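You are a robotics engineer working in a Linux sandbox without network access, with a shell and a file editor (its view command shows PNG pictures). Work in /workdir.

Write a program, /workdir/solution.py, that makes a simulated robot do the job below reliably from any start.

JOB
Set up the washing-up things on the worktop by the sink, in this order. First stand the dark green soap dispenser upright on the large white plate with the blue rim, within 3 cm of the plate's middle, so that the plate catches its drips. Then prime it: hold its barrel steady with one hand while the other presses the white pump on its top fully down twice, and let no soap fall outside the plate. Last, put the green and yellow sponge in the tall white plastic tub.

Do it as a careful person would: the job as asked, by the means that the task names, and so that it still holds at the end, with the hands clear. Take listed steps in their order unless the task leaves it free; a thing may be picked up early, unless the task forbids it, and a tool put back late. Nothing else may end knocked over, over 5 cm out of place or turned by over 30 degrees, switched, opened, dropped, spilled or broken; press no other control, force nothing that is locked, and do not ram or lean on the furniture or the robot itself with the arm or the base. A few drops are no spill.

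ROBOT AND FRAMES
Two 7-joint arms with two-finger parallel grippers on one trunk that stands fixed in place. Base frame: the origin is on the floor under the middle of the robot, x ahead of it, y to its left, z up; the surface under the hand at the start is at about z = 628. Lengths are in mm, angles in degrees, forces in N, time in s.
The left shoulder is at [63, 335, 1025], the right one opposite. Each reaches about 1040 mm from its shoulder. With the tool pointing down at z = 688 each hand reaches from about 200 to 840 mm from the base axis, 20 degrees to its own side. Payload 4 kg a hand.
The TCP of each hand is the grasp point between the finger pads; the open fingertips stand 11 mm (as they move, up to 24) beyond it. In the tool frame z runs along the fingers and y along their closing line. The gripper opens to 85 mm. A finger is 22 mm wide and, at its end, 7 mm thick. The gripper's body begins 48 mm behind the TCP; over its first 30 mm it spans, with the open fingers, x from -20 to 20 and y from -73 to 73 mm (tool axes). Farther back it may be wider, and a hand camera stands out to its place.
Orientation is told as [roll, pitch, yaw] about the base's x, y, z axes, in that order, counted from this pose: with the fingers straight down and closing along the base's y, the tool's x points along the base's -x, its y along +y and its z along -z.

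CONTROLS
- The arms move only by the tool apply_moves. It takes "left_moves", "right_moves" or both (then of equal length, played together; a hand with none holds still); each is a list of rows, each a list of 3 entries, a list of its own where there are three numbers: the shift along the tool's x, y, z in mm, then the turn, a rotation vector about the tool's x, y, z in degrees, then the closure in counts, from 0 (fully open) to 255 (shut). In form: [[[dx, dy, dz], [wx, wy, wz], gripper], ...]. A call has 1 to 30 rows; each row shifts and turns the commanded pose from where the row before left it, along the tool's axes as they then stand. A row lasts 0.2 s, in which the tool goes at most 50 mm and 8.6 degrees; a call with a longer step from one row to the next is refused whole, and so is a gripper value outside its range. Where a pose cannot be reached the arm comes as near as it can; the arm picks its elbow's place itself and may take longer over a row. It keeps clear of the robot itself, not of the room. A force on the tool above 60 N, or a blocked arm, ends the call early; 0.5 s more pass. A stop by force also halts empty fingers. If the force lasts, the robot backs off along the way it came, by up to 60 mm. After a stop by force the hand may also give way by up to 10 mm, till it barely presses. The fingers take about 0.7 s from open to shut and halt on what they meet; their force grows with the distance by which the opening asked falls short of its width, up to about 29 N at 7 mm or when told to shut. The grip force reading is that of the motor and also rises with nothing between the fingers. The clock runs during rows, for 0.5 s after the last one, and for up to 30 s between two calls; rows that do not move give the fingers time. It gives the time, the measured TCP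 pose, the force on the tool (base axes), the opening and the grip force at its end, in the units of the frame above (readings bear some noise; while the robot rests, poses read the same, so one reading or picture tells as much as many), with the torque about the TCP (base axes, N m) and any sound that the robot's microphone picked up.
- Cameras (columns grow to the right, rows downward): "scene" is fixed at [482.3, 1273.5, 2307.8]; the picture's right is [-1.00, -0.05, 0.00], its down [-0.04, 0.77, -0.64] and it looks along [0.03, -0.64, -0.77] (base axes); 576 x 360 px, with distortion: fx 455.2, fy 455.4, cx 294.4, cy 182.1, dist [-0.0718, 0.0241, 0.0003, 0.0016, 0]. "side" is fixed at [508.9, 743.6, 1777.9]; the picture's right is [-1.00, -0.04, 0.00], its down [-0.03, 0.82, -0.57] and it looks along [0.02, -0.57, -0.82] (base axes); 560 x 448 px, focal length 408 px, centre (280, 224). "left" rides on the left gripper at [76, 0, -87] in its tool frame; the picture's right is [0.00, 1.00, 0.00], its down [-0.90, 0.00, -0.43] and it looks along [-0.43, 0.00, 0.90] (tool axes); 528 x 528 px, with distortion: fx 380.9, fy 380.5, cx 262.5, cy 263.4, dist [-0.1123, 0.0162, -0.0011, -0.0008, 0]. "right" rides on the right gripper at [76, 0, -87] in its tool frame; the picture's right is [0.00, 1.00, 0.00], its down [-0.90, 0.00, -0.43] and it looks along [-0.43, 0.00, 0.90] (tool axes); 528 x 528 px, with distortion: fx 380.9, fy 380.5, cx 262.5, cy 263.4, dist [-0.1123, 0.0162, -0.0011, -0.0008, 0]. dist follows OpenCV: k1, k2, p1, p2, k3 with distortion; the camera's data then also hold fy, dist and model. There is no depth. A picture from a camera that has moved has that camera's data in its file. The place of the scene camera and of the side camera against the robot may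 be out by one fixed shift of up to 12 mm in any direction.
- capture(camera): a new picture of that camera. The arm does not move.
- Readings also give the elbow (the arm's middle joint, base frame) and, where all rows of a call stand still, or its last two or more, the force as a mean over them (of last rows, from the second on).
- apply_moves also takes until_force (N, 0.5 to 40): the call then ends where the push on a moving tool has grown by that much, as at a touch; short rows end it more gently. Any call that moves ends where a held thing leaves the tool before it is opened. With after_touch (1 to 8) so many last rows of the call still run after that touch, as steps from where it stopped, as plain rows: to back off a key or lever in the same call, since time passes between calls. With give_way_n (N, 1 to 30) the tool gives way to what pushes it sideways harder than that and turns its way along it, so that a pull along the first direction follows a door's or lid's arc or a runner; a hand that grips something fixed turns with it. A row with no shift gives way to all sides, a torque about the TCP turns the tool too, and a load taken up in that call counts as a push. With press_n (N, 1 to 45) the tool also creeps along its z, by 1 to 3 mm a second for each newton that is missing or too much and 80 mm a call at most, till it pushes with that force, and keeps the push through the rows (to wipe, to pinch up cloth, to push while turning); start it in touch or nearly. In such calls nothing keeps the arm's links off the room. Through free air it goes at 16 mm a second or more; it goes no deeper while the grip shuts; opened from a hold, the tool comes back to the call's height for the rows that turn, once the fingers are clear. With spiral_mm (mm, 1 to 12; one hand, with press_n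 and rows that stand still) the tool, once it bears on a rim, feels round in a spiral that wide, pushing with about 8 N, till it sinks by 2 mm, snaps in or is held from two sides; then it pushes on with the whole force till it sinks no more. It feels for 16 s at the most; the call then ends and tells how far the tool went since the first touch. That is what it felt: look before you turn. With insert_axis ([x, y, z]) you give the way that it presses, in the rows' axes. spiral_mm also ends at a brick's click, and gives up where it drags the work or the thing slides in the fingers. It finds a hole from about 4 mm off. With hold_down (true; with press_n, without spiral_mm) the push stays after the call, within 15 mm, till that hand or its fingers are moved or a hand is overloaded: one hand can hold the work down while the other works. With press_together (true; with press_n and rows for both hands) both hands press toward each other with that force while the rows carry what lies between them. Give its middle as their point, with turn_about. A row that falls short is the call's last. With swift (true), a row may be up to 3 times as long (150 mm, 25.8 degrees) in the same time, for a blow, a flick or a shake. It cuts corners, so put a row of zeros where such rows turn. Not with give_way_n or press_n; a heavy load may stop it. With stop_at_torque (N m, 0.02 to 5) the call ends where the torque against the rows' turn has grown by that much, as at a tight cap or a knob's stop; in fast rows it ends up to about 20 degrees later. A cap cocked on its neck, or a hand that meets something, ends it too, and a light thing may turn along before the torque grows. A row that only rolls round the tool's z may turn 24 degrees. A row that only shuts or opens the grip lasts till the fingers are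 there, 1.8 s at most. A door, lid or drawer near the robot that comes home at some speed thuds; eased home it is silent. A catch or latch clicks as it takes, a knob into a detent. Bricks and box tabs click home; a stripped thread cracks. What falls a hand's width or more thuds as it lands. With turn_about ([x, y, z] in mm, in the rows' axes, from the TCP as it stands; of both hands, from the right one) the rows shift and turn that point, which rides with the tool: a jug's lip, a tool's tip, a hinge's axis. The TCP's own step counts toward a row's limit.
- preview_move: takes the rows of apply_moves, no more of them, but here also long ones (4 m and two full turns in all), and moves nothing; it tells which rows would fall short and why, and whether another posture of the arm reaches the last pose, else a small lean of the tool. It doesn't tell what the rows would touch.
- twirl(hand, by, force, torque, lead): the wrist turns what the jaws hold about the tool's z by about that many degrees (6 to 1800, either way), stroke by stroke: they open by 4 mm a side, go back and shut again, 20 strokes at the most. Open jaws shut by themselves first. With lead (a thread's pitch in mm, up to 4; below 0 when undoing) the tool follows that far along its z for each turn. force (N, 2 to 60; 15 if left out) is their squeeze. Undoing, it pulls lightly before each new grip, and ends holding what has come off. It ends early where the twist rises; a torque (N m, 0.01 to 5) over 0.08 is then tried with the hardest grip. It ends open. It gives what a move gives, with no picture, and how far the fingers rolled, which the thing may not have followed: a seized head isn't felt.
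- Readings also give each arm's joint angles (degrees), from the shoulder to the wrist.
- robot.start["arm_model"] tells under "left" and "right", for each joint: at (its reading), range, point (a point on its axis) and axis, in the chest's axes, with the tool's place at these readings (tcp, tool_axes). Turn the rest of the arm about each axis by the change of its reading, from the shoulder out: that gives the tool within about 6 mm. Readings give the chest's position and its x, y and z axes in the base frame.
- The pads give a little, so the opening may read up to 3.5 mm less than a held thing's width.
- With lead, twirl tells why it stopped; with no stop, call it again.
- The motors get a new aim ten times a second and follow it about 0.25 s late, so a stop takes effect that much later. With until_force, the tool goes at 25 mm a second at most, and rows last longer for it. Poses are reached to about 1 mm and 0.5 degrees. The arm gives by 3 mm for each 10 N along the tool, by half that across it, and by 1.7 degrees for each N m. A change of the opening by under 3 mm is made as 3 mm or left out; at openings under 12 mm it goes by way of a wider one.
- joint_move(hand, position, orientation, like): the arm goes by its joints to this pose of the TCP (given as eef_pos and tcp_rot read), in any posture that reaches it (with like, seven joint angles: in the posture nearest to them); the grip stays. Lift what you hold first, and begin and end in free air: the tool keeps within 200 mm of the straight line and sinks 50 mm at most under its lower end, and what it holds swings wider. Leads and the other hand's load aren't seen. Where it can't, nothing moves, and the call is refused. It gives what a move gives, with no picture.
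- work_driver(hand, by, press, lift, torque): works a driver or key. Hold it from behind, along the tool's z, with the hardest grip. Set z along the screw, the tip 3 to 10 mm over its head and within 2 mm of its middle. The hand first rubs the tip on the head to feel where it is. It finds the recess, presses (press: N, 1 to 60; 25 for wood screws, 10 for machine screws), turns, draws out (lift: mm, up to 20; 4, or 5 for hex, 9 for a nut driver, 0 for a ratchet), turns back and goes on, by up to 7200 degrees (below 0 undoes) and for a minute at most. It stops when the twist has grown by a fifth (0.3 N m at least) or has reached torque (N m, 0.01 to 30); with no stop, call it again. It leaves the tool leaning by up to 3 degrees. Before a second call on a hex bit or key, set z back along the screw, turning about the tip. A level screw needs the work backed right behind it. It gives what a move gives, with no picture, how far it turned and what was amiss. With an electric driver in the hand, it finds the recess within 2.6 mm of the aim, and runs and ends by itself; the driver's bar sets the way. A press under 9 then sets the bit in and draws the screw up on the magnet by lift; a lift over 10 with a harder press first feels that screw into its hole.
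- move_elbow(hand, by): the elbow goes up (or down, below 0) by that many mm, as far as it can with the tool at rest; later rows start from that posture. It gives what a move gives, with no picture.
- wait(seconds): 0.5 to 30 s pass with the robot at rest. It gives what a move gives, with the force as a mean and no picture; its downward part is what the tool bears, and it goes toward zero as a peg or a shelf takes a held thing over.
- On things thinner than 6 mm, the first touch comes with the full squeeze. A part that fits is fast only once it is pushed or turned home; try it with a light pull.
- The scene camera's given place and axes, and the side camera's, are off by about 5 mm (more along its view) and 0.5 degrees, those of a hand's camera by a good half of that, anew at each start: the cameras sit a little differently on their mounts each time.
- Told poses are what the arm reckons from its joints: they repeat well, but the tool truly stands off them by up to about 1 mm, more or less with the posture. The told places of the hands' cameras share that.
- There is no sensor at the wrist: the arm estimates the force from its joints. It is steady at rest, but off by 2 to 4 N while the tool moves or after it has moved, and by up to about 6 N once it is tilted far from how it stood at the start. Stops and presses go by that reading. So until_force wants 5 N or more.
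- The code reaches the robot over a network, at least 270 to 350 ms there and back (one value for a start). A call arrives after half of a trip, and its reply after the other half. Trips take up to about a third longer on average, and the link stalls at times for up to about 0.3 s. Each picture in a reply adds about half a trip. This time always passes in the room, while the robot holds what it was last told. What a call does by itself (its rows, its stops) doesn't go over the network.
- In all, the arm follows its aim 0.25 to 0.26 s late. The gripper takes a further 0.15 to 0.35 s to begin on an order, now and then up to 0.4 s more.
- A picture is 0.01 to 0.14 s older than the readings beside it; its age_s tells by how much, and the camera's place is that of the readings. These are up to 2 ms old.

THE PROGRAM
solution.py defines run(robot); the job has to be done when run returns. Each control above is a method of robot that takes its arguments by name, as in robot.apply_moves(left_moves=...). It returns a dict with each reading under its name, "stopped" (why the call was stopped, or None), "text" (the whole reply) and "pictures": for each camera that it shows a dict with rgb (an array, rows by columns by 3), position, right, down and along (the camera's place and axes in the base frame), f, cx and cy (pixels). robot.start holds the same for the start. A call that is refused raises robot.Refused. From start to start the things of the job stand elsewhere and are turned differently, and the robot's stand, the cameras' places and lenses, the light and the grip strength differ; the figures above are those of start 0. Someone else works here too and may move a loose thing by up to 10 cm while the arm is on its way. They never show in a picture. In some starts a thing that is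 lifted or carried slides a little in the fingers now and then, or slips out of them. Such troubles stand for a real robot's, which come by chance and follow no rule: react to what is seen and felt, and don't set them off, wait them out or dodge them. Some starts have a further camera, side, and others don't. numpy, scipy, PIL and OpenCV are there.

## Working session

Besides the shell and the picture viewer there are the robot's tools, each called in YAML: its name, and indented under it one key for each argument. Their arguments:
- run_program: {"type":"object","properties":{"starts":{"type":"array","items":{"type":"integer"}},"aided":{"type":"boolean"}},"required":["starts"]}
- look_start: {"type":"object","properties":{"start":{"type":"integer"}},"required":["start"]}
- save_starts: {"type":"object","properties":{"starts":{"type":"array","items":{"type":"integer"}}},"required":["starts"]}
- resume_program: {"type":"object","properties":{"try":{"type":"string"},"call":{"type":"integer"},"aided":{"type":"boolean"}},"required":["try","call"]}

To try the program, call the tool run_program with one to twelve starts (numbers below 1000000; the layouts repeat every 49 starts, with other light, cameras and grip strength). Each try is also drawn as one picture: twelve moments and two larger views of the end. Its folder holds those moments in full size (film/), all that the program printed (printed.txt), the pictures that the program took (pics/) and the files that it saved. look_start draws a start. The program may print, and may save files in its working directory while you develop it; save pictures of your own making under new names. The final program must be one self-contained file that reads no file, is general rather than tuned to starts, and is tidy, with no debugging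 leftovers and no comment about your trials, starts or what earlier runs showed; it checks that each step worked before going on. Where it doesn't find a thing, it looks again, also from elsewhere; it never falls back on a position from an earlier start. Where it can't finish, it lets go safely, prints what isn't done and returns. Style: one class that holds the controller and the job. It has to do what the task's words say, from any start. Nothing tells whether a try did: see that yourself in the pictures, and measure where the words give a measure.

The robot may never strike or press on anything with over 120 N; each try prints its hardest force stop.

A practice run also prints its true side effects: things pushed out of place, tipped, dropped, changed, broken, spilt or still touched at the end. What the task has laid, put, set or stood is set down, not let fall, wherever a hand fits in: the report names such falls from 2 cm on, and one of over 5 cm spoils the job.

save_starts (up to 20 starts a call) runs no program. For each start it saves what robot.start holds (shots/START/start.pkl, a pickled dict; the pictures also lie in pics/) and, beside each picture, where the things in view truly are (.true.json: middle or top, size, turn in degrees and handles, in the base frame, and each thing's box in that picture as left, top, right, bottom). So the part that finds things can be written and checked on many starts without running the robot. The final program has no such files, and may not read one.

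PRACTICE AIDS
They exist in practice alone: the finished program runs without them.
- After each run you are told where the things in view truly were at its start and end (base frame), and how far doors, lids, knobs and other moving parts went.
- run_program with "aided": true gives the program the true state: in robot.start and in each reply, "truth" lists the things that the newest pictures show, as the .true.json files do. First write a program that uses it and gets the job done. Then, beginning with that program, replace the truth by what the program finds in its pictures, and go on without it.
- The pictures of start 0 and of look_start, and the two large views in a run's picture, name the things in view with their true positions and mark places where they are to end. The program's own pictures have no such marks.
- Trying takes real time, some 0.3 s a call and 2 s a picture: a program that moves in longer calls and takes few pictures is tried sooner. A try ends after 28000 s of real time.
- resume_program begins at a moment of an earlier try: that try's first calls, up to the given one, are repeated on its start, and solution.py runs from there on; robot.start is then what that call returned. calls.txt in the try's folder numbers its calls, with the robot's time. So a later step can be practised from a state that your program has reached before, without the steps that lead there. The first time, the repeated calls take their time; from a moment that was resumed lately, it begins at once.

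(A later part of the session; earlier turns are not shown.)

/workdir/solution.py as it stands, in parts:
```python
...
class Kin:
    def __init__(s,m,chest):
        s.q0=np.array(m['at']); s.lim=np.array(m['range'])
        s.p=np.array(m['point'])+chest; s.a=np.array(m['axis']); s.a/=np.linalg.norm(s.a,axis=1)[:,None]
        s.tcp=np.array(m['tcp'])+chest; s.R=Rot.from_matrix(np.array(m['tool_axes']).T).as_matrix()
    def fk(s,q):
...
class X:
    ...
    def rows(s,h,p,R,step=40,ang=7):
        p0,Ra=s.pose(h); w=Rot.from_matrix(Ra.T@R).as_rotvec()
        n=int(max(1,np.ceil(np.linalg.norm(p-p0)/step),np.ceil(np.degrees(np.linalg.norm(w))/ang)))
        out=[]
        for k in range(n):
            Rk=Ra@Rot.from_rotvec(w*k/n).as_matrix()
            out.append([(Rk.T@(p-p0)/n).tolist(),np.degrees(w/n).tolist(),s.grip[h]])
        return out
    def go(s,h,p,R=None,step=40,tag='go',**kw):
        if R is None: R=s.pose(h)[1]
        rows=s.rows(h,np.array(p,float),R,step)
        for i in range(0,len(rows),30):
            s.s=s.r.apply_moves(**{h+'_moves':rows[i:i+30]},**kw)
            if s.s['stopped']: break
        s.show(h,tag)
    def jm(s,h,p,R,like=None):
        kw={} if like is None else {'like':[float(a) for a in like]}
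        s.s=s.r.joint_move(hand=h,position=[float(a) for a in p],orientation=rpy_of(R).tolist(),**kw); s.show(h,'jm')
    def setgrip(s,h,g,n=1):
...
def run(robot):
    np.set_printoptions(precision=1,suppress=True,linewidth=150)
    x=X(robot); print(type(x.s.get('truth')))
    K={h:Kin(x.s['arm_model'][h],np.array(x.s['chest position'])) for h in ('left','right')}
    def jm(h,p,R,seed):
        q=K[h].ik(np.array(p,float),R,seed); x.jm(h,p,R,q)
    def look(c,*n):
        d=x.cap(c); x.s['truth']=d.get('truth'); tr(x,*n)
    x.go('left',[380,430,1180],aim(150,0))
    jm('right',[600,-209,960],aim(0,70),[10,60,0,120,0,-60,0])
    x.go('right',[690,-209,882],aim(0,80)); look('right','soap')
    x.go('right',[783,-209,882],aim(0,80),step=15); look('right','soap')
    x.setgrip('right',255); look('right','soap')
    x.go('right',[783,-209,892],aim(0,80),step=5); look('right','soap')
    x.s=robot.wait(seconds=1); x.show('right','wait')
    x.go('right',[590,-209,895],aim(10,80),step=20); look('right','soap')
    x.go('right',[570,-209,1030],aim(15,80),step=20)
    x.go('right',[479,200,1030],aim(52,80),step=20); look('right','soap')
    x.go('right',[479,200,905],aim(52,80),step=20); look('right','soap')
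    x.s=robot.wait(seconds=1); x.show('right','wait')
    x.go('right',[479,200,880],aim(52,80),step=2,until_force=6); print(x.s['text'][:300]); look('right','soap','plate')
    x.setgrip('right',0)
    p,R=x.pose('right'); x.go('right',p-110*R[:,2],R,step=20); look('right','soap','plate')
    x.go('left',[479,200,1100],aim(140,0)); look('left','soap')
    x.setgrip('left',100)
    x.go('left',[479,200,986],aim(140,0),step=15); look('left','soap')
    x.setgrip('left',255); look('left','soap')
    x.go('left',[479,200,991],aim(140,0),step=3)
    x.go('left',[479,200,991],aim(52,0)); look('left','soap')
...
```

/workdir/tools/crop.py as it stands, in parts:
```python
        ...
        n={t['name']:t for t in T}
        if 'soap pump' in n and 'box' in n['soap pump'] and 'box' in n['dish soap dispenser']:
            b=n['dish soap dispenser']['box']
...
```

View /workdir/out/m1.png

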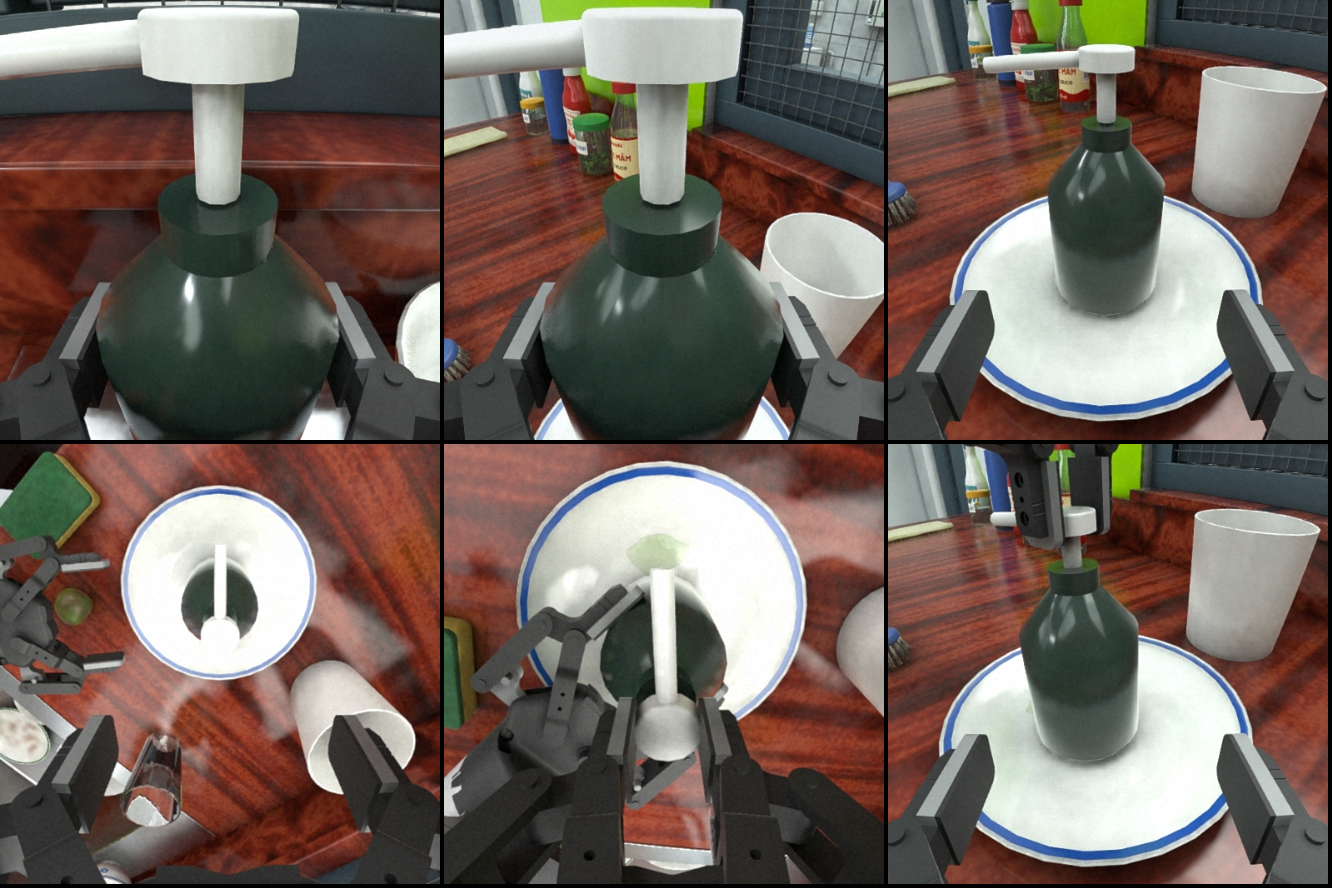

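```bash
cd /workdir; mkdir -p src; cat > src/00_head.py <<'E'
"""Sets up the washing-up things: dispenser on the plate, two pump strokes, sponge in the tub.

Lengths are in mm and angles in degrees, in the robot's base frame. A hand's pose is five numbers:
x, y, z of the TCP, the heading of the side that carries the camera, and the lean of the fingers
from straight down toward that heading. The closing line thus always lies level.
"""
import itertools

import cv2
import numpy as np
from scipy import ndimage, optimize
from scipy.spatial.transform import Rotation

HANDS = ("left", "right")
OPEN = 85.0

# The things. Outlines are (radius, height over the foot).
WORKTOP = 810.0
BARREL = ((36, 0), (38, 3), (38, 86), (15, 110))
COLLAR = ((14.5, 108), (14.5, 122))
STEM = ((5.5, 122), (5.5, 149))
HEAD = ((14.7, 149), (14.7, 160))
NOZZLE_LENGTH, NOZZLE_HEIGHT, NOZZLE_RADIUS, STROKE = 65.0, 153.0, 4.0, 14.0
PLATE_RADIUS, PLATE_HEIGHT, PLATE_FLOOR = 105.0, 26.0, 8.0
TUB, TUB_FLOOR = ((48, 0), (55, 130)), 4.0
GLASS = ((27, 0), (37, 115))
BOWL = ((25, 0), (48, 25), (58, 56))
SPONGE = np.array([90.0, 60.0, 30.0])

# The kitchen's fixtures, measured from the point of the worktop's front edge that is in line with
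# the sink's left side. Boxes are two corners; posts are x, y, radius, foot, top.
BOXES = (((-30, 0, -810), (700, 1500, 0)), ((-30, -1500, -810), (700, 0, 4)),
         ((578, -1500, 0), (700, 1500, 112)), ((625, -1500, 0), (900, 1500, 900)))
POSTS = ((500, -417, 25, 0, 15), (500, -417, 19, 0, 100), (500, -417, 14, 0, 400),
         (525, -455, 25, 50, 190), (460, -448, 22, 330, 440), (420, -478, 22, 360, 450),
         (380, -510, 22, 340, 440), (342, -540, 22, 290, 400))
BAGS = ((495, 10, 63, 230, 650), (495, -50, 63, 230, 650), (495, 0, 40, 199, 230), (495, -40, 40, 199, 230),
        (494, -176, 62, 255, 630), (494, -220, 62, 255, 630), (494, -180, 38, 226, 255), (494, -216, 38, 226, 255))
BASIN = ((90, -800), (462, -25))
LEDGE = 4.0


class Setback(Exception):
    """A step did not go as planned."""


class WashingUp:
    """The controller and the job."""

    def __init__(self, robot):
        self.robot = robot
        self.state = robot.start
        self.random = np.random.default_rng(0)
        self.arms = {hand: self.read_arm(hand) for hand in HANDS}
        self.gap = {hand: OPEN for hand in HANDS}
        self.load = {hand: None for hand in HANDS}
        self.corner = None
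        self.things = {}
        self.clutter = []

E
cat > src/10_kin.py <<'E'
    # ------------------------------------------------------------------ poses and kinematics

    @staticmethod
    def level(heading):
        """The level unit vector with this heading."""
        angle = np.radians(heading)
        return np.stack([np.cos(angle), np.sin(angle), np.zeros_like(angle)], -1)

    @staticmethod
    def wrap(angle):
        return (angle + 180) % 360 - 180

    @classmethod
    def axes(cls, pose):
        """The tool's axes, as columns, for poses."""
        ahead, lean = cls.level(pose[..., 3]), np.radians(pose[..., 4:5])
        x = ahead * np.cos(lean) + np.array([0, 0, 1]) * np.sin(lean)
        z = ahead * np.sin(lean) - np.array([0, 0, 1]) * np.cos(lean)
        return np.stack([x, np.cross(z, x), z], -1)

    @classmethod
    def shifted(cls, pose, ahead=0.0, aside=0.0, up=0.0, turn=0.0):
        """Poses moved along their heading, to the left of it and upward, then turned about the vertical."""
        moved = np.array(pose, float)
        moved[..., :3] += cls.level(moved[..., 3]) * np.asarray(ahead)[..., None]
        moved[..., :3] += cls.level(moved[..., 3] + 90) * np.asarray(aside)[..., None]
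        moved[..., 2] += up
        moved[..., 3] += turn
        return moved

    @staticmethod
    def spread(corners, steps):
        """Evenly spaced points along straight legs between the corners (second axis from the end)."""
        share = np.arange(1, steps + 1)[:, None] / steps
        legs = corners[..., :-1, None, :] * (1 - share) + corners[..., 1:, None, :] * share
        return np.concatenate([corners[..., :1, :], legs.reshape(*corners.shape[:-2], -1, corners.shape[-1])], -2)

    @staticmethod
    def choices(*options):
        """Every combination of the options, as one array for each option."""
        return np.array(list(itertools.product(*options)), float).T

    def tool(self, hand):
        """The measured place and axes of a tool."""
        turn = Rotation.from_euler("xyz", self.state[f"{hand}_tcp_rot"], degrees=True).as_matrix()
        return np.array(self.state[f"{hand}_eef_pos"], float), turn @ np.diag([-1.0, 1, -1])

    def pose(self, hand):
        place, axes = self.tool(hand)
        heading = np.degrees(np.arctan2(axes[0, 1], -axes[1, 1]))
        return np.array([*place, heading, np.degrees(np.arctan2(axes[2, 0], -axes[2, 2]))])

    def joints(self, hand):
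        return np.array(self.state[f"{hand}_joint angles"], float)

    def read_arm(self, hand):
        """An arm's model in the base frame, restated for all joints at zero."""
        model, chest = self.state["arm_model"][hand], np.array(self.state["chest axes"]).T
        origin, direction = np.array(self.state["chest position"]), np.array(model["axis"]) @ chest.T
        arm = {"point": np.array(model["point"]) @ chest.T + origin, "tcp": chest @ model["tcp"] + origin,
               "axis": direction / np.linalg.norm(direction, axis=1, keepdims=True),
               "axes": Rotation.from_matrix(chest @ np.array(model["tool_axes"]).T).as_matrix(),
               "range": np.array(model["range"])}
        arm["tcp"], arm["axes"], arm["point"], arm["axis"] = self.forward(arm, -np.array(model["at"]))
        return arm

    @staticmethod
    def forward(arm, joints):
        """The tool's place and axes and each joint's point and axis, for any stack of postures."""
        turn = np.broadcast_to(np.eye(3), joints.shape[:-1] + (3, 3))
        shift, points, directions = np.zeros(joints.shape[:-1] + (3,)), [], []
        for point, axis, angle in zip(arm["point"], arm["axis"], np.moveaxis(np.radians(joints), -1, 0)):
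            points.append(turn @ point + shift)
            directions.append(turn @ axis)
            skew, angle = np.cross(np.eye(3), axis), np.asarray(angle)[..., None, None]
            turn = turn @ (np.eye(3) + np.sin(angle) * skew + (1 - np.cos(angle)) * (skew @ skew))
            shift = points[-1] - turn @ point
        return turn @ arm["tcp"] + shift, turn @ arm["axes"], np.stack(points, -2), np.stack(directions, -2)

    def settle(self, hand, joints, pose, rounds):
        """Brings postures to poses with the least joint motion, as the arm does. Also gives the miss."""
        wanted = self.axes(pose)
        for left in range(rounds, -1, -1):
            place, axes, points, directions = self.forward(self.arms[hand], joints)
            miss = np.concatenate([pose[..., :3] - place, 150 * np.cross(axes, wanted, axis=-2).sum(-1)], -1)
            if not left:
                return joints, np.linalg.norm(miss, axis=-1)
            effect = np.concatenate([np.cross(directions, place[..., None, :] - points), 300 * directions], -1)
            pull = np.linalg.solve(np.swapaxes(effect, -1, -2) @ effect + 60 * np.eye(6), miss[..., None])
            step = np.degrees(effect @ pull)[..., 0]
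            joints = joints + step / np.maximum(1, np.abs(step).max(-1, keepdims=True) / 25)

    def posture(self, hand, pose, swivel, flipped):
        """The joints for poses, with the elbow swung outward by swivel and the wrist either way round."""
        arm, axes = self.arms[hand], self.axes(pose)
        shoulder, elbow, wrist = arm["point"][[1, 3, 5]]
        upper, fore = np.linalg.norm(elbow - shoulder), np.linalg.norm(wrist - elbow)
        line = pose[..., :3] - axes[..., 2] * np.linalg.norm(arm["tcp"] - wrist) - shoulder
        span = np.linalg.norm(line, axis=-1, keepdims=True)
        line, span = line / span, np.clip(span, upper - fore + 1, upper + fore - 1)
        side = np.cross([0, 0, 1], line)
        side /= np.linalg.norm(side, axis=-1, keepdims=True)
        swing = np.radians(np.asarray(swivel) * np.sign(shoulder[1]))[..., None]
        bulge = np.cross(line, side) * np.cos(swing) + side * np.sin(swing)
        along = (span ** 2 + upper ** 2 - fore ** 2) / (2 * span)
        first = (line * along + bulge * np.sqrt(upper ** 2 - along ** 2)) / upper
        second, hinge = (line * span - first * upper) / fore, np.cross(bulge, line)

        def ball_joint(turn, other_way):
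            middle = np.arccos(np.clip(turn[..., 2, 2], -1, 1))
            outer = np.arctan2(turn[..., 1, 2], turn[..., 0, 2]), np.arctan2(turn[..., 2, 1], -turn[..., 2, 0])
            angles = np.degrees(np.stack([outer[0], middle, outer[1]], -1))
            return np.where(other_way(angles)[..., None], self.wrap(angles * [1, -1, 1] + [180, 0, 180]), angles)

        links = [np.stack([np.cross(hinge, link), hinge, link], -1) for link in (first, second)]
        joints = np.concatenate([
            ball_joint(links[0], lambda angles: np.abs(angles[..., 2]) > 110),
            np.degrees(np.arccos(np.sum(first * second, -1, keepdims=True))),
            ball_joint(np.swapaxes(links[1], -1, -2) @ axes @ arm["axes"].T,
                       lambda angles: (np.abs(angles[..., 0]) > 90) != flipped)], -1)
        return self.settle(hand, joints * np.sign(arm["axis"].sum(1)), pose, 3)[0]

    def follow(self, hand, joints, path):
        """The postures that the arm goes through along paths, and how far each is from being workable."""
        postures, misses = [], []
        for pose in np.moveaxis(path, -2, 0):
            joints, miss = self.settle(hand, joints, pose, 3)
            postures.append(joints)
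            misses.append(miss)
        postures = np.stack(postures, -2)
        return postures, np.maximum(np.stack(misses, -1) - 1, 0) + np.maximum(3 - self.slack(hand, postures), 0)

    def slack(self, hand, joints):
        """How far postures are from the nearest joint limit."""
        low, high = self.arms[hand]["range"].T
        return np.minimum(joints - low, high - joints).min(-1)

E
cat > src/20_room.py <<'E'
    # ------------------------------------------------------------------ keeping clear

    @staticmethod
    def fingertip(gap):
        """How far the fingertips stand beyond the TCP."""
        return 24 - 13 * (gap / OPEN) ** 2.7

    @classmethod
    def hand_balls(cls, gap):
        """The gripper, its camera and the wrist as balls (x, y, z, radius) in the tool frame."""
        tip = cls.fingertip(gap)
        knuckle, crank = np.array([gap / 2 + 20, tip - 45]), np.array([57 + gap / 14, -68 - gap / 6])
        balls = [(0, 0, -64, 18), (0, 0, -122, 42), (0, 0, -160, 42), (0, 0, -205, 45), (0, 0, -255, 48),
                 (0, 0, -309, 56), (84, 0, -97, 21), (56, 0, -114, 10), (62, 0, -155, 21)]
        for side in (-1, 1):
            balls += [(x, side * (gap / 2 + 6.5), tip - back, 7) for x in (-5, 5) for back in (6, 18, 30)]
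            balls += [(x, *(knuckle + (crank - knuckle) * share) * [side, 1], 11.5)
                      for x in (-5, 5) for share in (0, 0.5, 1)]
            balls += [(0, side * 24, -72, 21), (62, side * 30, -155, 21)]
            balls += [(-42, side * 9, z, 18) for z in (-92, -107)]
        return np.array(balls, float)

    @staticmethod
    def placed(balls, place, axes):
        """Balls given in the tool frame, in the base frame."""
        centres = place[..., None, :] + balls[..., :3] @ np.swapaxes(axes, -1, -2)
        return np.concatenate([centres, np.broadcast_to(balls[..., 3:], centres.shape[:-1] + (1,))], -1)

    def arm_balls(self, hand, joints):
        points = self.forward(self.arms[hand], joints)[2]
        centres = self.spread(points[..., [1, 3, 5], :], 5)[..., 2:-1, :]
        return np.concatenate([centres, np.full(centres.shape[:-1] + (1,), 56.0)], -1)

    def body(self, hand, joints, gap):
        """The whole arm with its hand, as balls."""
        place, axes = self.forward(self.arms[hand], joints)[:2]
        return np.concatenate([self.placed(self.hand_balls(gap), place, axes), self.arm_balls(hand, joints)], -2)

    def dispenser_posts(self, dispenser):
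        x, y, foot = dispenser["foot"]
        if dispenser["lying"] is not None:
            return [(*(dispenser["foot"] + along * dispenser["lying"])[:2], 42, foot - 38, foot + 38)
                    for along in (30, 70, 130)]
        posts = [(x, y, 38, foot, foot + 92), (x, y, 27, foot, foot + 104), (x, y, 15, foot, foot + 160)]
        if dispenser["nozzle"] is None:
            return posts + [(x, y, NOZZLE_LENGTH, foot + 148, foot + 158)]
        spout = dispenser["foot"] + np.outer((25, 38, 50, 61), self.level(dispenser["nozzle"]))
        return posts + [(*point[:2], 6, foot + 148, foot + 158) for point in spout]

    def obstacles(self, hand, without=()):
        """What a hand has to keep clear of: boxes, upright posts, the hanging bags, the tub and the other arm."""
        other = HANDS[hand == "left"]
        room = {"posts": [(-70, 0, 90, 0, 1750)] + self.clutter, "bags": [], "tub": None,
                "arm": self.body(other, self.joints(other), self.gap[other])}
        if self.corner is None:
            room["boxes"] = np.array([((150, -1500, 0), (1500, 1500, WORKTOP + 170)), ((640, -1500, 0), (1500, 1500, 2000))])
            return room
        origin = np.array([*self.corner, WORKTOP])
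        shift = np.array([*self.corner, 0, WORKTOP, WORKTOP])
        room["boxes"], room["bags"] = np.array(BOXES) + origin, np.array(BAGS) + shift
        room["posts"] += list(np.array(POSTS) + shift)
        for name, thing in self.things.items():
            if name in without:
                continue
            x, y, foot = thing["foot"]
            if name == "dispenser":
                room["posts"] += self.dispenser_posts(thing)
            elif name == "tub":
                room["tub"] = thing["foot"]
            elif name == "sponge":
                room["posts"] += [(*point[:2], thing["radius"], foot, thing["top"]) for point in thing["spine"]]
            else:
                radius, height = {"plate": (PLATE_RADIUS, PLATE_HEIGHT), "glass": GLASS[-1], "bowl": BOWL[-1]}[name]
                room["posts"].append((x, y, radius, foot, foot + height))
        return room

    @staticmethod
    def clearance(balls, room, bag_give=0.0):
        """The least distance between any of the balls and the room. The bags may swing by bag_give."""
        x, y, z, radius = np.moveaxis(balls.astype(np.float32), -1, 0)
        least = np.full(x.shape, 1000, np.float32)

        def outside(*gaps):
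            inside = np.minimum(np.maximum.reduce(gaps), 0)
            return inside + np.sqrt(sum(np.maximum(gap, 0) ** 2 for gap in gaps))

        for low, high in room["boxes"].tolist():
            least = np.minimum(least, outside(*(np.maximum(a - v, v - b) for v, a, b in zip((x, y, z), low, high))))
        for posts, give in ((room["posts"], 0.0), (room["bags"], bag_give)):
            for px, py, size, foot, top in np.array(posts, float).tolist():
                sideways = np.sqrt((x - px) ** 2 + (y - py) ** 2) - size
                least = np.minimum(least, give + outside(sideways, np.maximum(foot - z, z - top)))
        if room["tub"] is not None:
            px, py, foot = room["tub"].tolist()
            wall = np.interp(z - foot, *np.array(TUB).T[::-1]) - 1
            sideways = np.abs(np.sqrt((x - px) ** 2 + (y - py) ** 2) - wall) - 1.5
            least = np.minimum(least, outside(sideways, z - foot - TUB[-1][1]))
        low, high = (np.quantile(balls[..., :3].reshape(-1, 3), share, axis=0) for share in (0, 1))
        for px, py, pz, size in room["arm"].tolist():
            if np.all(np.abs(np.clip((px, py, pz), low, high) - (px, py, pz)) < size + 110):
                least = np.minimum(least, np.sqrt((x - px) ** 2 + (y - py) ** 2 + (z - pz) ** 2) - size - 6)
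        return (least - radius).min(-1)

E
cat > src/30_move.py <<'E'
    # ------------------------------------------------------------------ planning and moving

    def rank(self, hand, corners, gap, room, cost, wanted=15.0, bag_give=0.0, keep=60):
        """Rates candidate paths (a stack of lists of poses) for one hand.

        Gives a cost for each, infinite where the arm cannot do it, the posture to begin it in and
        its clearance. Only the paths that suit the hand best are tried on the arm.
        """
        paths = self.spread(corners, 4)
        balls = self.placed(self.hand_balls(gap), paths[..., :3], self.axes(paths))
        shoulder, wrist = self.arms[hand]["point"][[1, 5]]
        span = np.linalg.norm(paths[..., :3] - 309.5 * self.axes(paths)[..., 2] - shoulder, axis=-1)
        near = np.flatnonzero((span.max(-1) < np.linalg.norm(wrist - shoulder) - 2) & (span.min(-1) > 255))
        total, begin, clear = np.full(len(paths), np.inf), np.zeros((len(paths), 7)), np.full(len(paths), -99.0)
        if not len(near):
            return total, begin, clear
        clear[near] = self.clearance(balls[near], room, bag_give).min(-1)
        cost = cost + 10 * np.maximum(wanted - clear, 0) ** 1.3 + 0.5 * np.maximum(span.max(-1) - 690, 0)
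        near = near[np.argsort(cost[near])[:keep]]
        swivel, flipped = self.choices((-25, 0, 25, 50), (0, 1))
        first = np.repeat(paths[near, None, 0], len(swivel), 1)
        paths = self.spread(corners[near], max(4, int(np.abs(np.diff(corners[near, :, 3:], axis=1)).max(initial=0) / 12)))
        postures, faults = self.follow(hand, self.posture(hand, first, swivel, flipped > 0), paths[:, None])
        arm_clear = self.clearance(self.arm_balls(hand, postures), room).min(-1)
        strain = (2 * np.maximum(20 - self.slack(hand, postures).min(-1), 0) + 0.1 * np.abs(swivel) + 15 * flipped
                  + 2 * np.maximum(40 - arm_clear, 0) + 0.5 * np.abs(np.diff(postures, axis=-2)).max((-1, -2), initial=0))
        strain[(faults.max(-1) > 0) | (arm_clear < 8)] = np.inf
        best = strain.argmin(1)
        total[near] = cost[near] + strain.min(1)
        begin[near] = postures[np.arange(len(near)), best, 0]
        return total, begin, clear

    def route(self, start, goal, scatter, judge):
        """The cheapest way found from start to goal, straight or by two corners.

        judge takes a stack of densely sampled ways and gives their costs and their faults.
        """
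        straight = self.spread(np.array([start, goal]), 3)
        cost, fault = judge(self.spread(straight[None], 9))
        best, lowest, faulty = straight[[0, -1]], cost[0] + 200 * fault[0], fault[0]
        if lowest < 5:
            return best
        for attempt in range(4):
            middle, width = straight[1:3], np.array([scatter, scatter]) * (1 + attempt / 2)
            for _ in range(9):
                ways = np.repeat(straight[None], 70, 0)
                ways[:, 1:3] = middle + width * self.random.normal(size=(70, *width.shape))
                cost, fault = judge(self.spread(ways, 9))
                lengths = np.linalg.norm(np.diff(ways, axis=1) / np.maximum(scatter, 1), axis=-1).sum(1)
                cost = cost + 200 * fault + 5 * lengths - 5 * np.linalg.norm((goal - start) / np.maximum(scatter, 1))
                order = np.argsort(cost)
                if cost[order[0]] < lowest:
                    best, lowest, faulty = ways[order[0]], cost[order[0]], fault[order[0]]
                middle, width = ways[order[:8], 1:3].mean(0), 0.4 * width + 0.6 * ways[order[:8], 1:3].std(0)
            if not faulty:
                return best
        raise Setback("no clear way for the arm")

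    @staticmethod
    def crowding(clear, wanted):
        """Cost and fault of ways, from the clearance along them. A way's ends excuse what is next to them."""
        index = np.arange(clear.shape[-1])
        owed = np.minimum(clear[:, :1] + 3 * index, clear[:, -1:] + 3 * index[::-1]) - 2
        return (0.3 * np.maximum(np.minimum(owed, wanted) - clear, 0).sum(-1),
                np.maximum(np.minimum(owed, 0.3 * wanted) - clear, 0).sum(-1))

    def call(self, control, **arguments):
        try:
            self.state = getattr(self.robot, control)(**arguments)
        except self.robot.Refused as refusal:
            raise Setback(f"{control} was refused: {refusal}") from None
        return self.state["stopped"]

    def travel(self, hand, goal):
        """Takes an empty hand through free air into a posture."""
        room, start = self.obstacles(hand), self.joints(hand)
        if np.abs(goal - start).max() < 1:
            return

        def judge(ways):
            cost, fault = self.crowding(self.clearance(self.body(hand, ways, self.gap[hand]), room), 45)
            return cost, fault + np.maximum(-self.slack(hand, ways)[:, 1:], 0).sum(-1)

        way = self.route(start, goal, np.array([15, 15, 15, 15, 20, 20, 25.0]), judge)
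        for leg in zip(way, way[1:]):
            for joints in self.spread(np.array(leg), int(np.abs(leg[1] - leg[0]).max() / 70) + 1)[1:]:
                place, axes = self.forward(self.arms[hand], joints)[:2]
                angles = Rotation.from_matrix(axes @ np.diag([-1.0, 1, -1])).as_euler("xyz", degrees=True)
                stopped = self.call("joint_move", hand=hand, position=place.tolist(), orientation=angles.tolist(),
                                    like=joints.tolist())
                if stopped or np.linalg.norm(self.tool(hand)[0] - place) > 8:
                    raise Setback(f"the {hand} arm did not get through ({stopped})")

    def go_to(self, hand, *poses):
        """Takes an empty hand to the first of the poses that it can reach with room to spare."""
        poses = np.array(poses, float)[:, None]
        cost, begin, clear = self.rank(hand, poses, self.gap[hand], self.obstacles(hand), 15.0 * np.arange(len(poses)), 30)
        cost[clear < 10] = np.inf
        if not np.isfinite(cost.min()):
            raise Setback(f"no free place for the {hand} hand")
        self.travel(hand, begin[cost.argmin()])

    def counts(self, hand):
        return int(np.clip(round(np.interp(self.gap[hand], (0, 24.8, 52, OPEN), (255, 180, 100, 0))), 0, 255))

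    def slide(self, hand, *corners, pace=20.0, **options):
        """Moves a tool in straight legs, pace mm a row. Tells whether an until_force touch ended it."""
        way = np.array([self.pose(hand), *corners])
        way[:, 3] += 360 * np.round((way[0, 3] - way[1, 3]) / 360) * (np.arange(len(way)) > 0)
        path = [way[:1]]
        for leg in zip(way, way[1:]):
            change = leg[1] - leg[0]
            steps = int(max(np.linalg.norm(change[:3]) / pace, np.abs(change[3:]).sum() / 4)) + 1
            path.append(self.spread(np.array(leg), steps)[1:])
        path = np.concatenate(path)
        for first in range(1, len(path), 30):
            part, (place, axes), rows = path[first:first + 30], self.tool(hand), []
            for pose, turned in zip(part, self.axes(part)):
                turn = Rotation.from_matrix(axes.T @ turned).as_rotvec(degrees=True)
                rows.append([((pose[:3] - place) @ axes).tolist(), turn.tolist(), self.counts(hand)])
                place, axes = pose[:3], turned
            stopped = self.call("apply_moves", **{f"{hand}_moves": rows}, **options)
            if stopped and "until_force" in options:
                return True
            if stopped or np.linalg.norm(self.tool(hand)[0] - place) > 6 or np.trace(self.tool(hand)[1].T @ axes) < 2.996:
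                raise Setback(f"the {hand} hand did not get through ({stopped})")
        return False

    def set_gap(self, hand, gap):
        """Drives the fingers to an opening and gives the opening that they stop at."""
        self.gap[hand] = gap
        self.call("apply_moves", **{f"{hand}_moves": [[[0, 0, 0], [0, 0, 0], self.counts(hand)]]})
        return self.state[f"{hand}_finger_gap"]

E
cat > tools/e3.py <<'E'
    def run(self):
        import pickle,time
        log=[]
        def cap(h):
            d=self.robot.capture(camera=h); log.append((h,d['pictures'][h],{k:v for k,v in self.state.items() if k not in('pictures','arm_model')},d.get('truth')))
        for h in HANDS: log.append((h,self.state['pictures'][h],{k:v for k,v in self.state.items() if k not in('pictures',)},self.state.get('truth')))
        def go(h,p):
            t=time.time(); self.go_to(h,p); print(h,np.round(self.pose(h)),self.joints(h),self.state['time'],round(time.time()-t,1)); cap(h)
        go('left',(430,300,1190,0,28))
        go('right',(500,-380,1080,0,58))
        go('left',(430,520,1190,0,28))
        go('left',(430,60,1190,0,28))
        go('left',(500,250,1120,0,55))
        go('right',(520,-130,1080,10,58))
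        pickle.dump(log,open('log.pkl','wb'))


def run(robot):
    WashingUp(robot).run()
E
cat src/00*.py src/10*.py src/20*.py src/30*.py tools/e3.py > solution.py
cat > tools/fake.py <<'E'
import pickle,numpy as np
from scipy.spatial.transform import Rotation
class Fake:
    """kinematic stand-in for the robot, for checking plans offline"""
    class Refused(Exception): pass
    def __init__(s,start):
        s.start=pickle.load(open(f'/workdir/shots/{start}/start.pkl','rb')); s.s=dict(s.start); s.job=None; s.n=0; s.held={'left':None,'right':None}
    def setq(s,h,q):
        p,R=s.job.forward(s.job.arms[h],np.array(q))[:2]
        s.s=dict(s.s); s.s[h+'_joint angles']=list(q); s.s[h+'_eef_pos']=list(p)
        s.s[h+'_tcp_rot']=list(Rotation.from_matrix(R@np.diag([-1.,1,-1])).as_euler('xyz',degrees=True))
    def joint_move(s,hand,position,orientation,like): s.n+=1; s.setq(hand,like); return s.s
    def capture(s,camera): return {'pictures':s.start['pictures']}
    def wait(s,seconds): return s.s
    def apply_moves(s,left_moves=None,right_moves=None,**kw):
        s.n+=1
        h='left' if left_moves else 'right'; q=np.array(s.s[h+'_joint angles']); J=s.job
        p,R=J.forward(J.arms[h],q)[:2]; lim=J.arms[h]['range']
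        for d,w,g in left_moves or right_moves:
            assert np.linalg.norm(d)<=50 and np.linalg.norm(w)<=8.6,(d,w)
            p=p+R@d; R=R@Rotation.from_rotvec(w,degrees=True).as_matrix()
            pose=np.array([*p,np.degrees(np.arctan2(R[0,1],-R[1,1])),np.degrees(np.arctan2(R[2,0],-R[2,2]))])
            q=np.clip(J.settle(h,q,pose,4)[0],lim[:,0],lim[:,1])
        s.setq(h,q); s.s[h+'_finger_gap']=float(np.interp(g,(0,100,180,255),(85,52,24.8,0)))
        return s.s
E
cat > tools/t5.py <<'E'
import sys,os; sys.path[:0]=['/workdir/tools','/workdir']; os.chdir('/workdir/out')
import numpy as np; np.set_printoptions(precision=1,suppress=True,linewidth=150)
from fake import Fake; import solution
for s in map(int,sys.argv[1:]):
    r=Fake(s); J=solution.WashingUp(r); r.job=J; J.run(); print('calls',r.n)
E
python3 tools/t5.py 0 1 23 46
```

```text
left [ 430.  300. 1190.   -0.   28.] [  8.7 -11.9   1.1  97.    4.1  67.2  -8.3] 0.0 0.0
right [ 500. -380. 1080.    0.   58.] [-89.2 -16.5 -55.8 135.7  81.4 -36.7 -72.7] 0.0 0.0
left [ 430.  520. 1190.   -0.   28.] [-39.8  -2.7   0.6  89.4 -18.6  72.2  42.9] 0.0 0.0
left [ 430.   60. 1190.   -0.   28.] [ 50.3   5.1   0.3  81.3  21.8  75.8 -52.1] 0.0 0.0
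left [ 500.  250. 1120.    0.   55.] [ 24.5 -10.8   1.3 127.3  61.6  21.8 -73.4] 0.0 0.0
right [ 520. -130. 1080.   10.   58.] [-34.2  20.7 -87.8 126.6 -78.8 -48.3  70. ] 0.0 0.2
calls 12
left [ 430.  300. 1190.   -0.   28.] [  8.7 -11.9   1.1  97.    4.1  67.2  -8.3] 0.0 0.0
right [ 500. -380. 1080.    0.   58.] [-89.2 -16.5 -55.8 135.7  81.4 -36.7 -72.7] 0.0 0.0
left [ 430.  520. 1190.   -0.   28.] [-39.9  -2.7   0.6  89.4 -18.6  72.2  42.9] 0.0 0.0
left [ 430.   60. 1190.   -0.   28.] [ 50.3   5.1   0.3  81.4  21.7  75.8 -52.1] 0.0 0.0
left [ 500.  250. 1120.    0.   55.] [ 24.5 -10.8   1.3 127.3  61.6  21.7 -73.4] 0.0 0.0
right [ 520. -130. 1080.   10.   58.] [-34.2  20.7 -87.7 126.6 -78.8 -48.3  70. ] 0.0 0.2
calls 14
left [ 430.  300. 1190.   -0.   28.] [  8.7 -11.9   1.1  97.    4.1  67.1  -8.3] 0.0 0.0
right [ 500. -380. 1080.    0.   58.] [-89.2 -16.5 -55.9 135.7  81.4 -36.7 -72.7] 0.0 0.0
left [ 430.  520. 1190.   -0.   28.] [-39.9  -2.7   0.6  89.4 -18.6  72.2  42.9] 0.0 0.0
left [ 430.   60. 1190.   -0.   28.] [ 50.3   5.1   0.3  81.4  21.8  75.7 -52.1] 0.0 0.0
left [ 500.  250. 1120.    0.   55.] [ 24.5 -10.8   1.3 127.3  61.6  21.7 -73.4] 0.0 0.0
right [ 520. -130. 1080.   10.   58.] [-34.2  20.7 -87.7 126.7 -78.7 -48.3  70. ] 0.0 0.2
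calls 12
left [ 430.  300. 1190.   -0.   28.] [  8.7 -11.9   1.1  97.    4.1  67.1  -8.3] 0.0 0.0
right [ 500. -380. 1080.    0.   58.] [-89.4 -16.4 -56.1 135.7  81.3 -36.7 -72.6] 0.0 0.0
left [ 430.  520. 1190.   -0.   28.] [-39.8  -2.7   0.6  89.4 -18.6  72.2  42.8] 0.0 0.0
left [ 430.   60. 1190.   -0.   28.] [ 50.2   5.1   0.3  81.3  21.7  75.7 -52.1] 0.0 0.0
left [ 500.  250. 1120.    0.   55.] [ 24.5 -10.7   1.3 127.3  61.7  21.7 -73.5] 0.0 0.0
right [ 520. -130. 1080.   10.   58.] [-34.   20.8 -87.6 126.6 -78.7 -48.3  69.9] 0.0 0.2
calls 12
```

```bash
cd /workdir; python3 - <<'E'
import re
p='src/30_move.py'; s=open(p).read()
s=s.replace("""0.1 * np.abs(swivel) + 15 * flipped
""","""0.1 * np.abs(swivel) + 15 * flipped
                  + 0.1 * np.abs(postures[..., 0, [2, 4]]).sum(-1)
""")
open(p,'w').write(s)
p='tools/e3.py'; s=open(p).read()
s=s.replace("(500,-380,1080,0,58)","(550,-370,1040,0,64)").replace("(520,-130,1080,10,58)","(560,-130,1040,10,64)").replace("go('left',(500,250,1120,0,55))","go('left',(520,250,1080,0,50))")
open(p,'w').write(s)
E
cat src/00*.py src/10*.py src/20*.py src/30*.py tools/e3.py > solution.py; python3 tools/t5.py 0 23 | head -8
```

```text
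left [ 430.  300. 1190.   -0.   28.] [  8.7 -11.9   1.1  97.    4.1  67.2  -8.3] 0.0 0.0
right [ 550. -370. 1040.   -0.   64.] [-10.8   6.7   0.3 141.4  18.5 -33.1 -10.8] 0.0 0.1
left [ 430.  520. 1190.   -0.   28.] [-39.8  -2.7   0.6  89.4 -18.6  72.2  42.9] 0.0 0.0
left [ 430.   60. 1190.   -0.   28.] [ 50.3   5.1   0.3  81.3  21.8  75.8 -52.1] 0.0 0.0
left [ 520.  250. 1080.    0.   50.] [ 20.6  -4.2   1.1 125.9  56.9  17.9 -68.4] 0.0 0.0
right [ 560. -130. 1040.   10.   64.] [ 33.6  12.9   0.  132.6 -39.8 -34.2  23.8] 0.0 0.2
calls 13
left [ 430.  300. 1190.   -0.   28.] [  8.7 -11.9   1.1  97.    4.1  67.1  -8.3] 0.0 0.0
```

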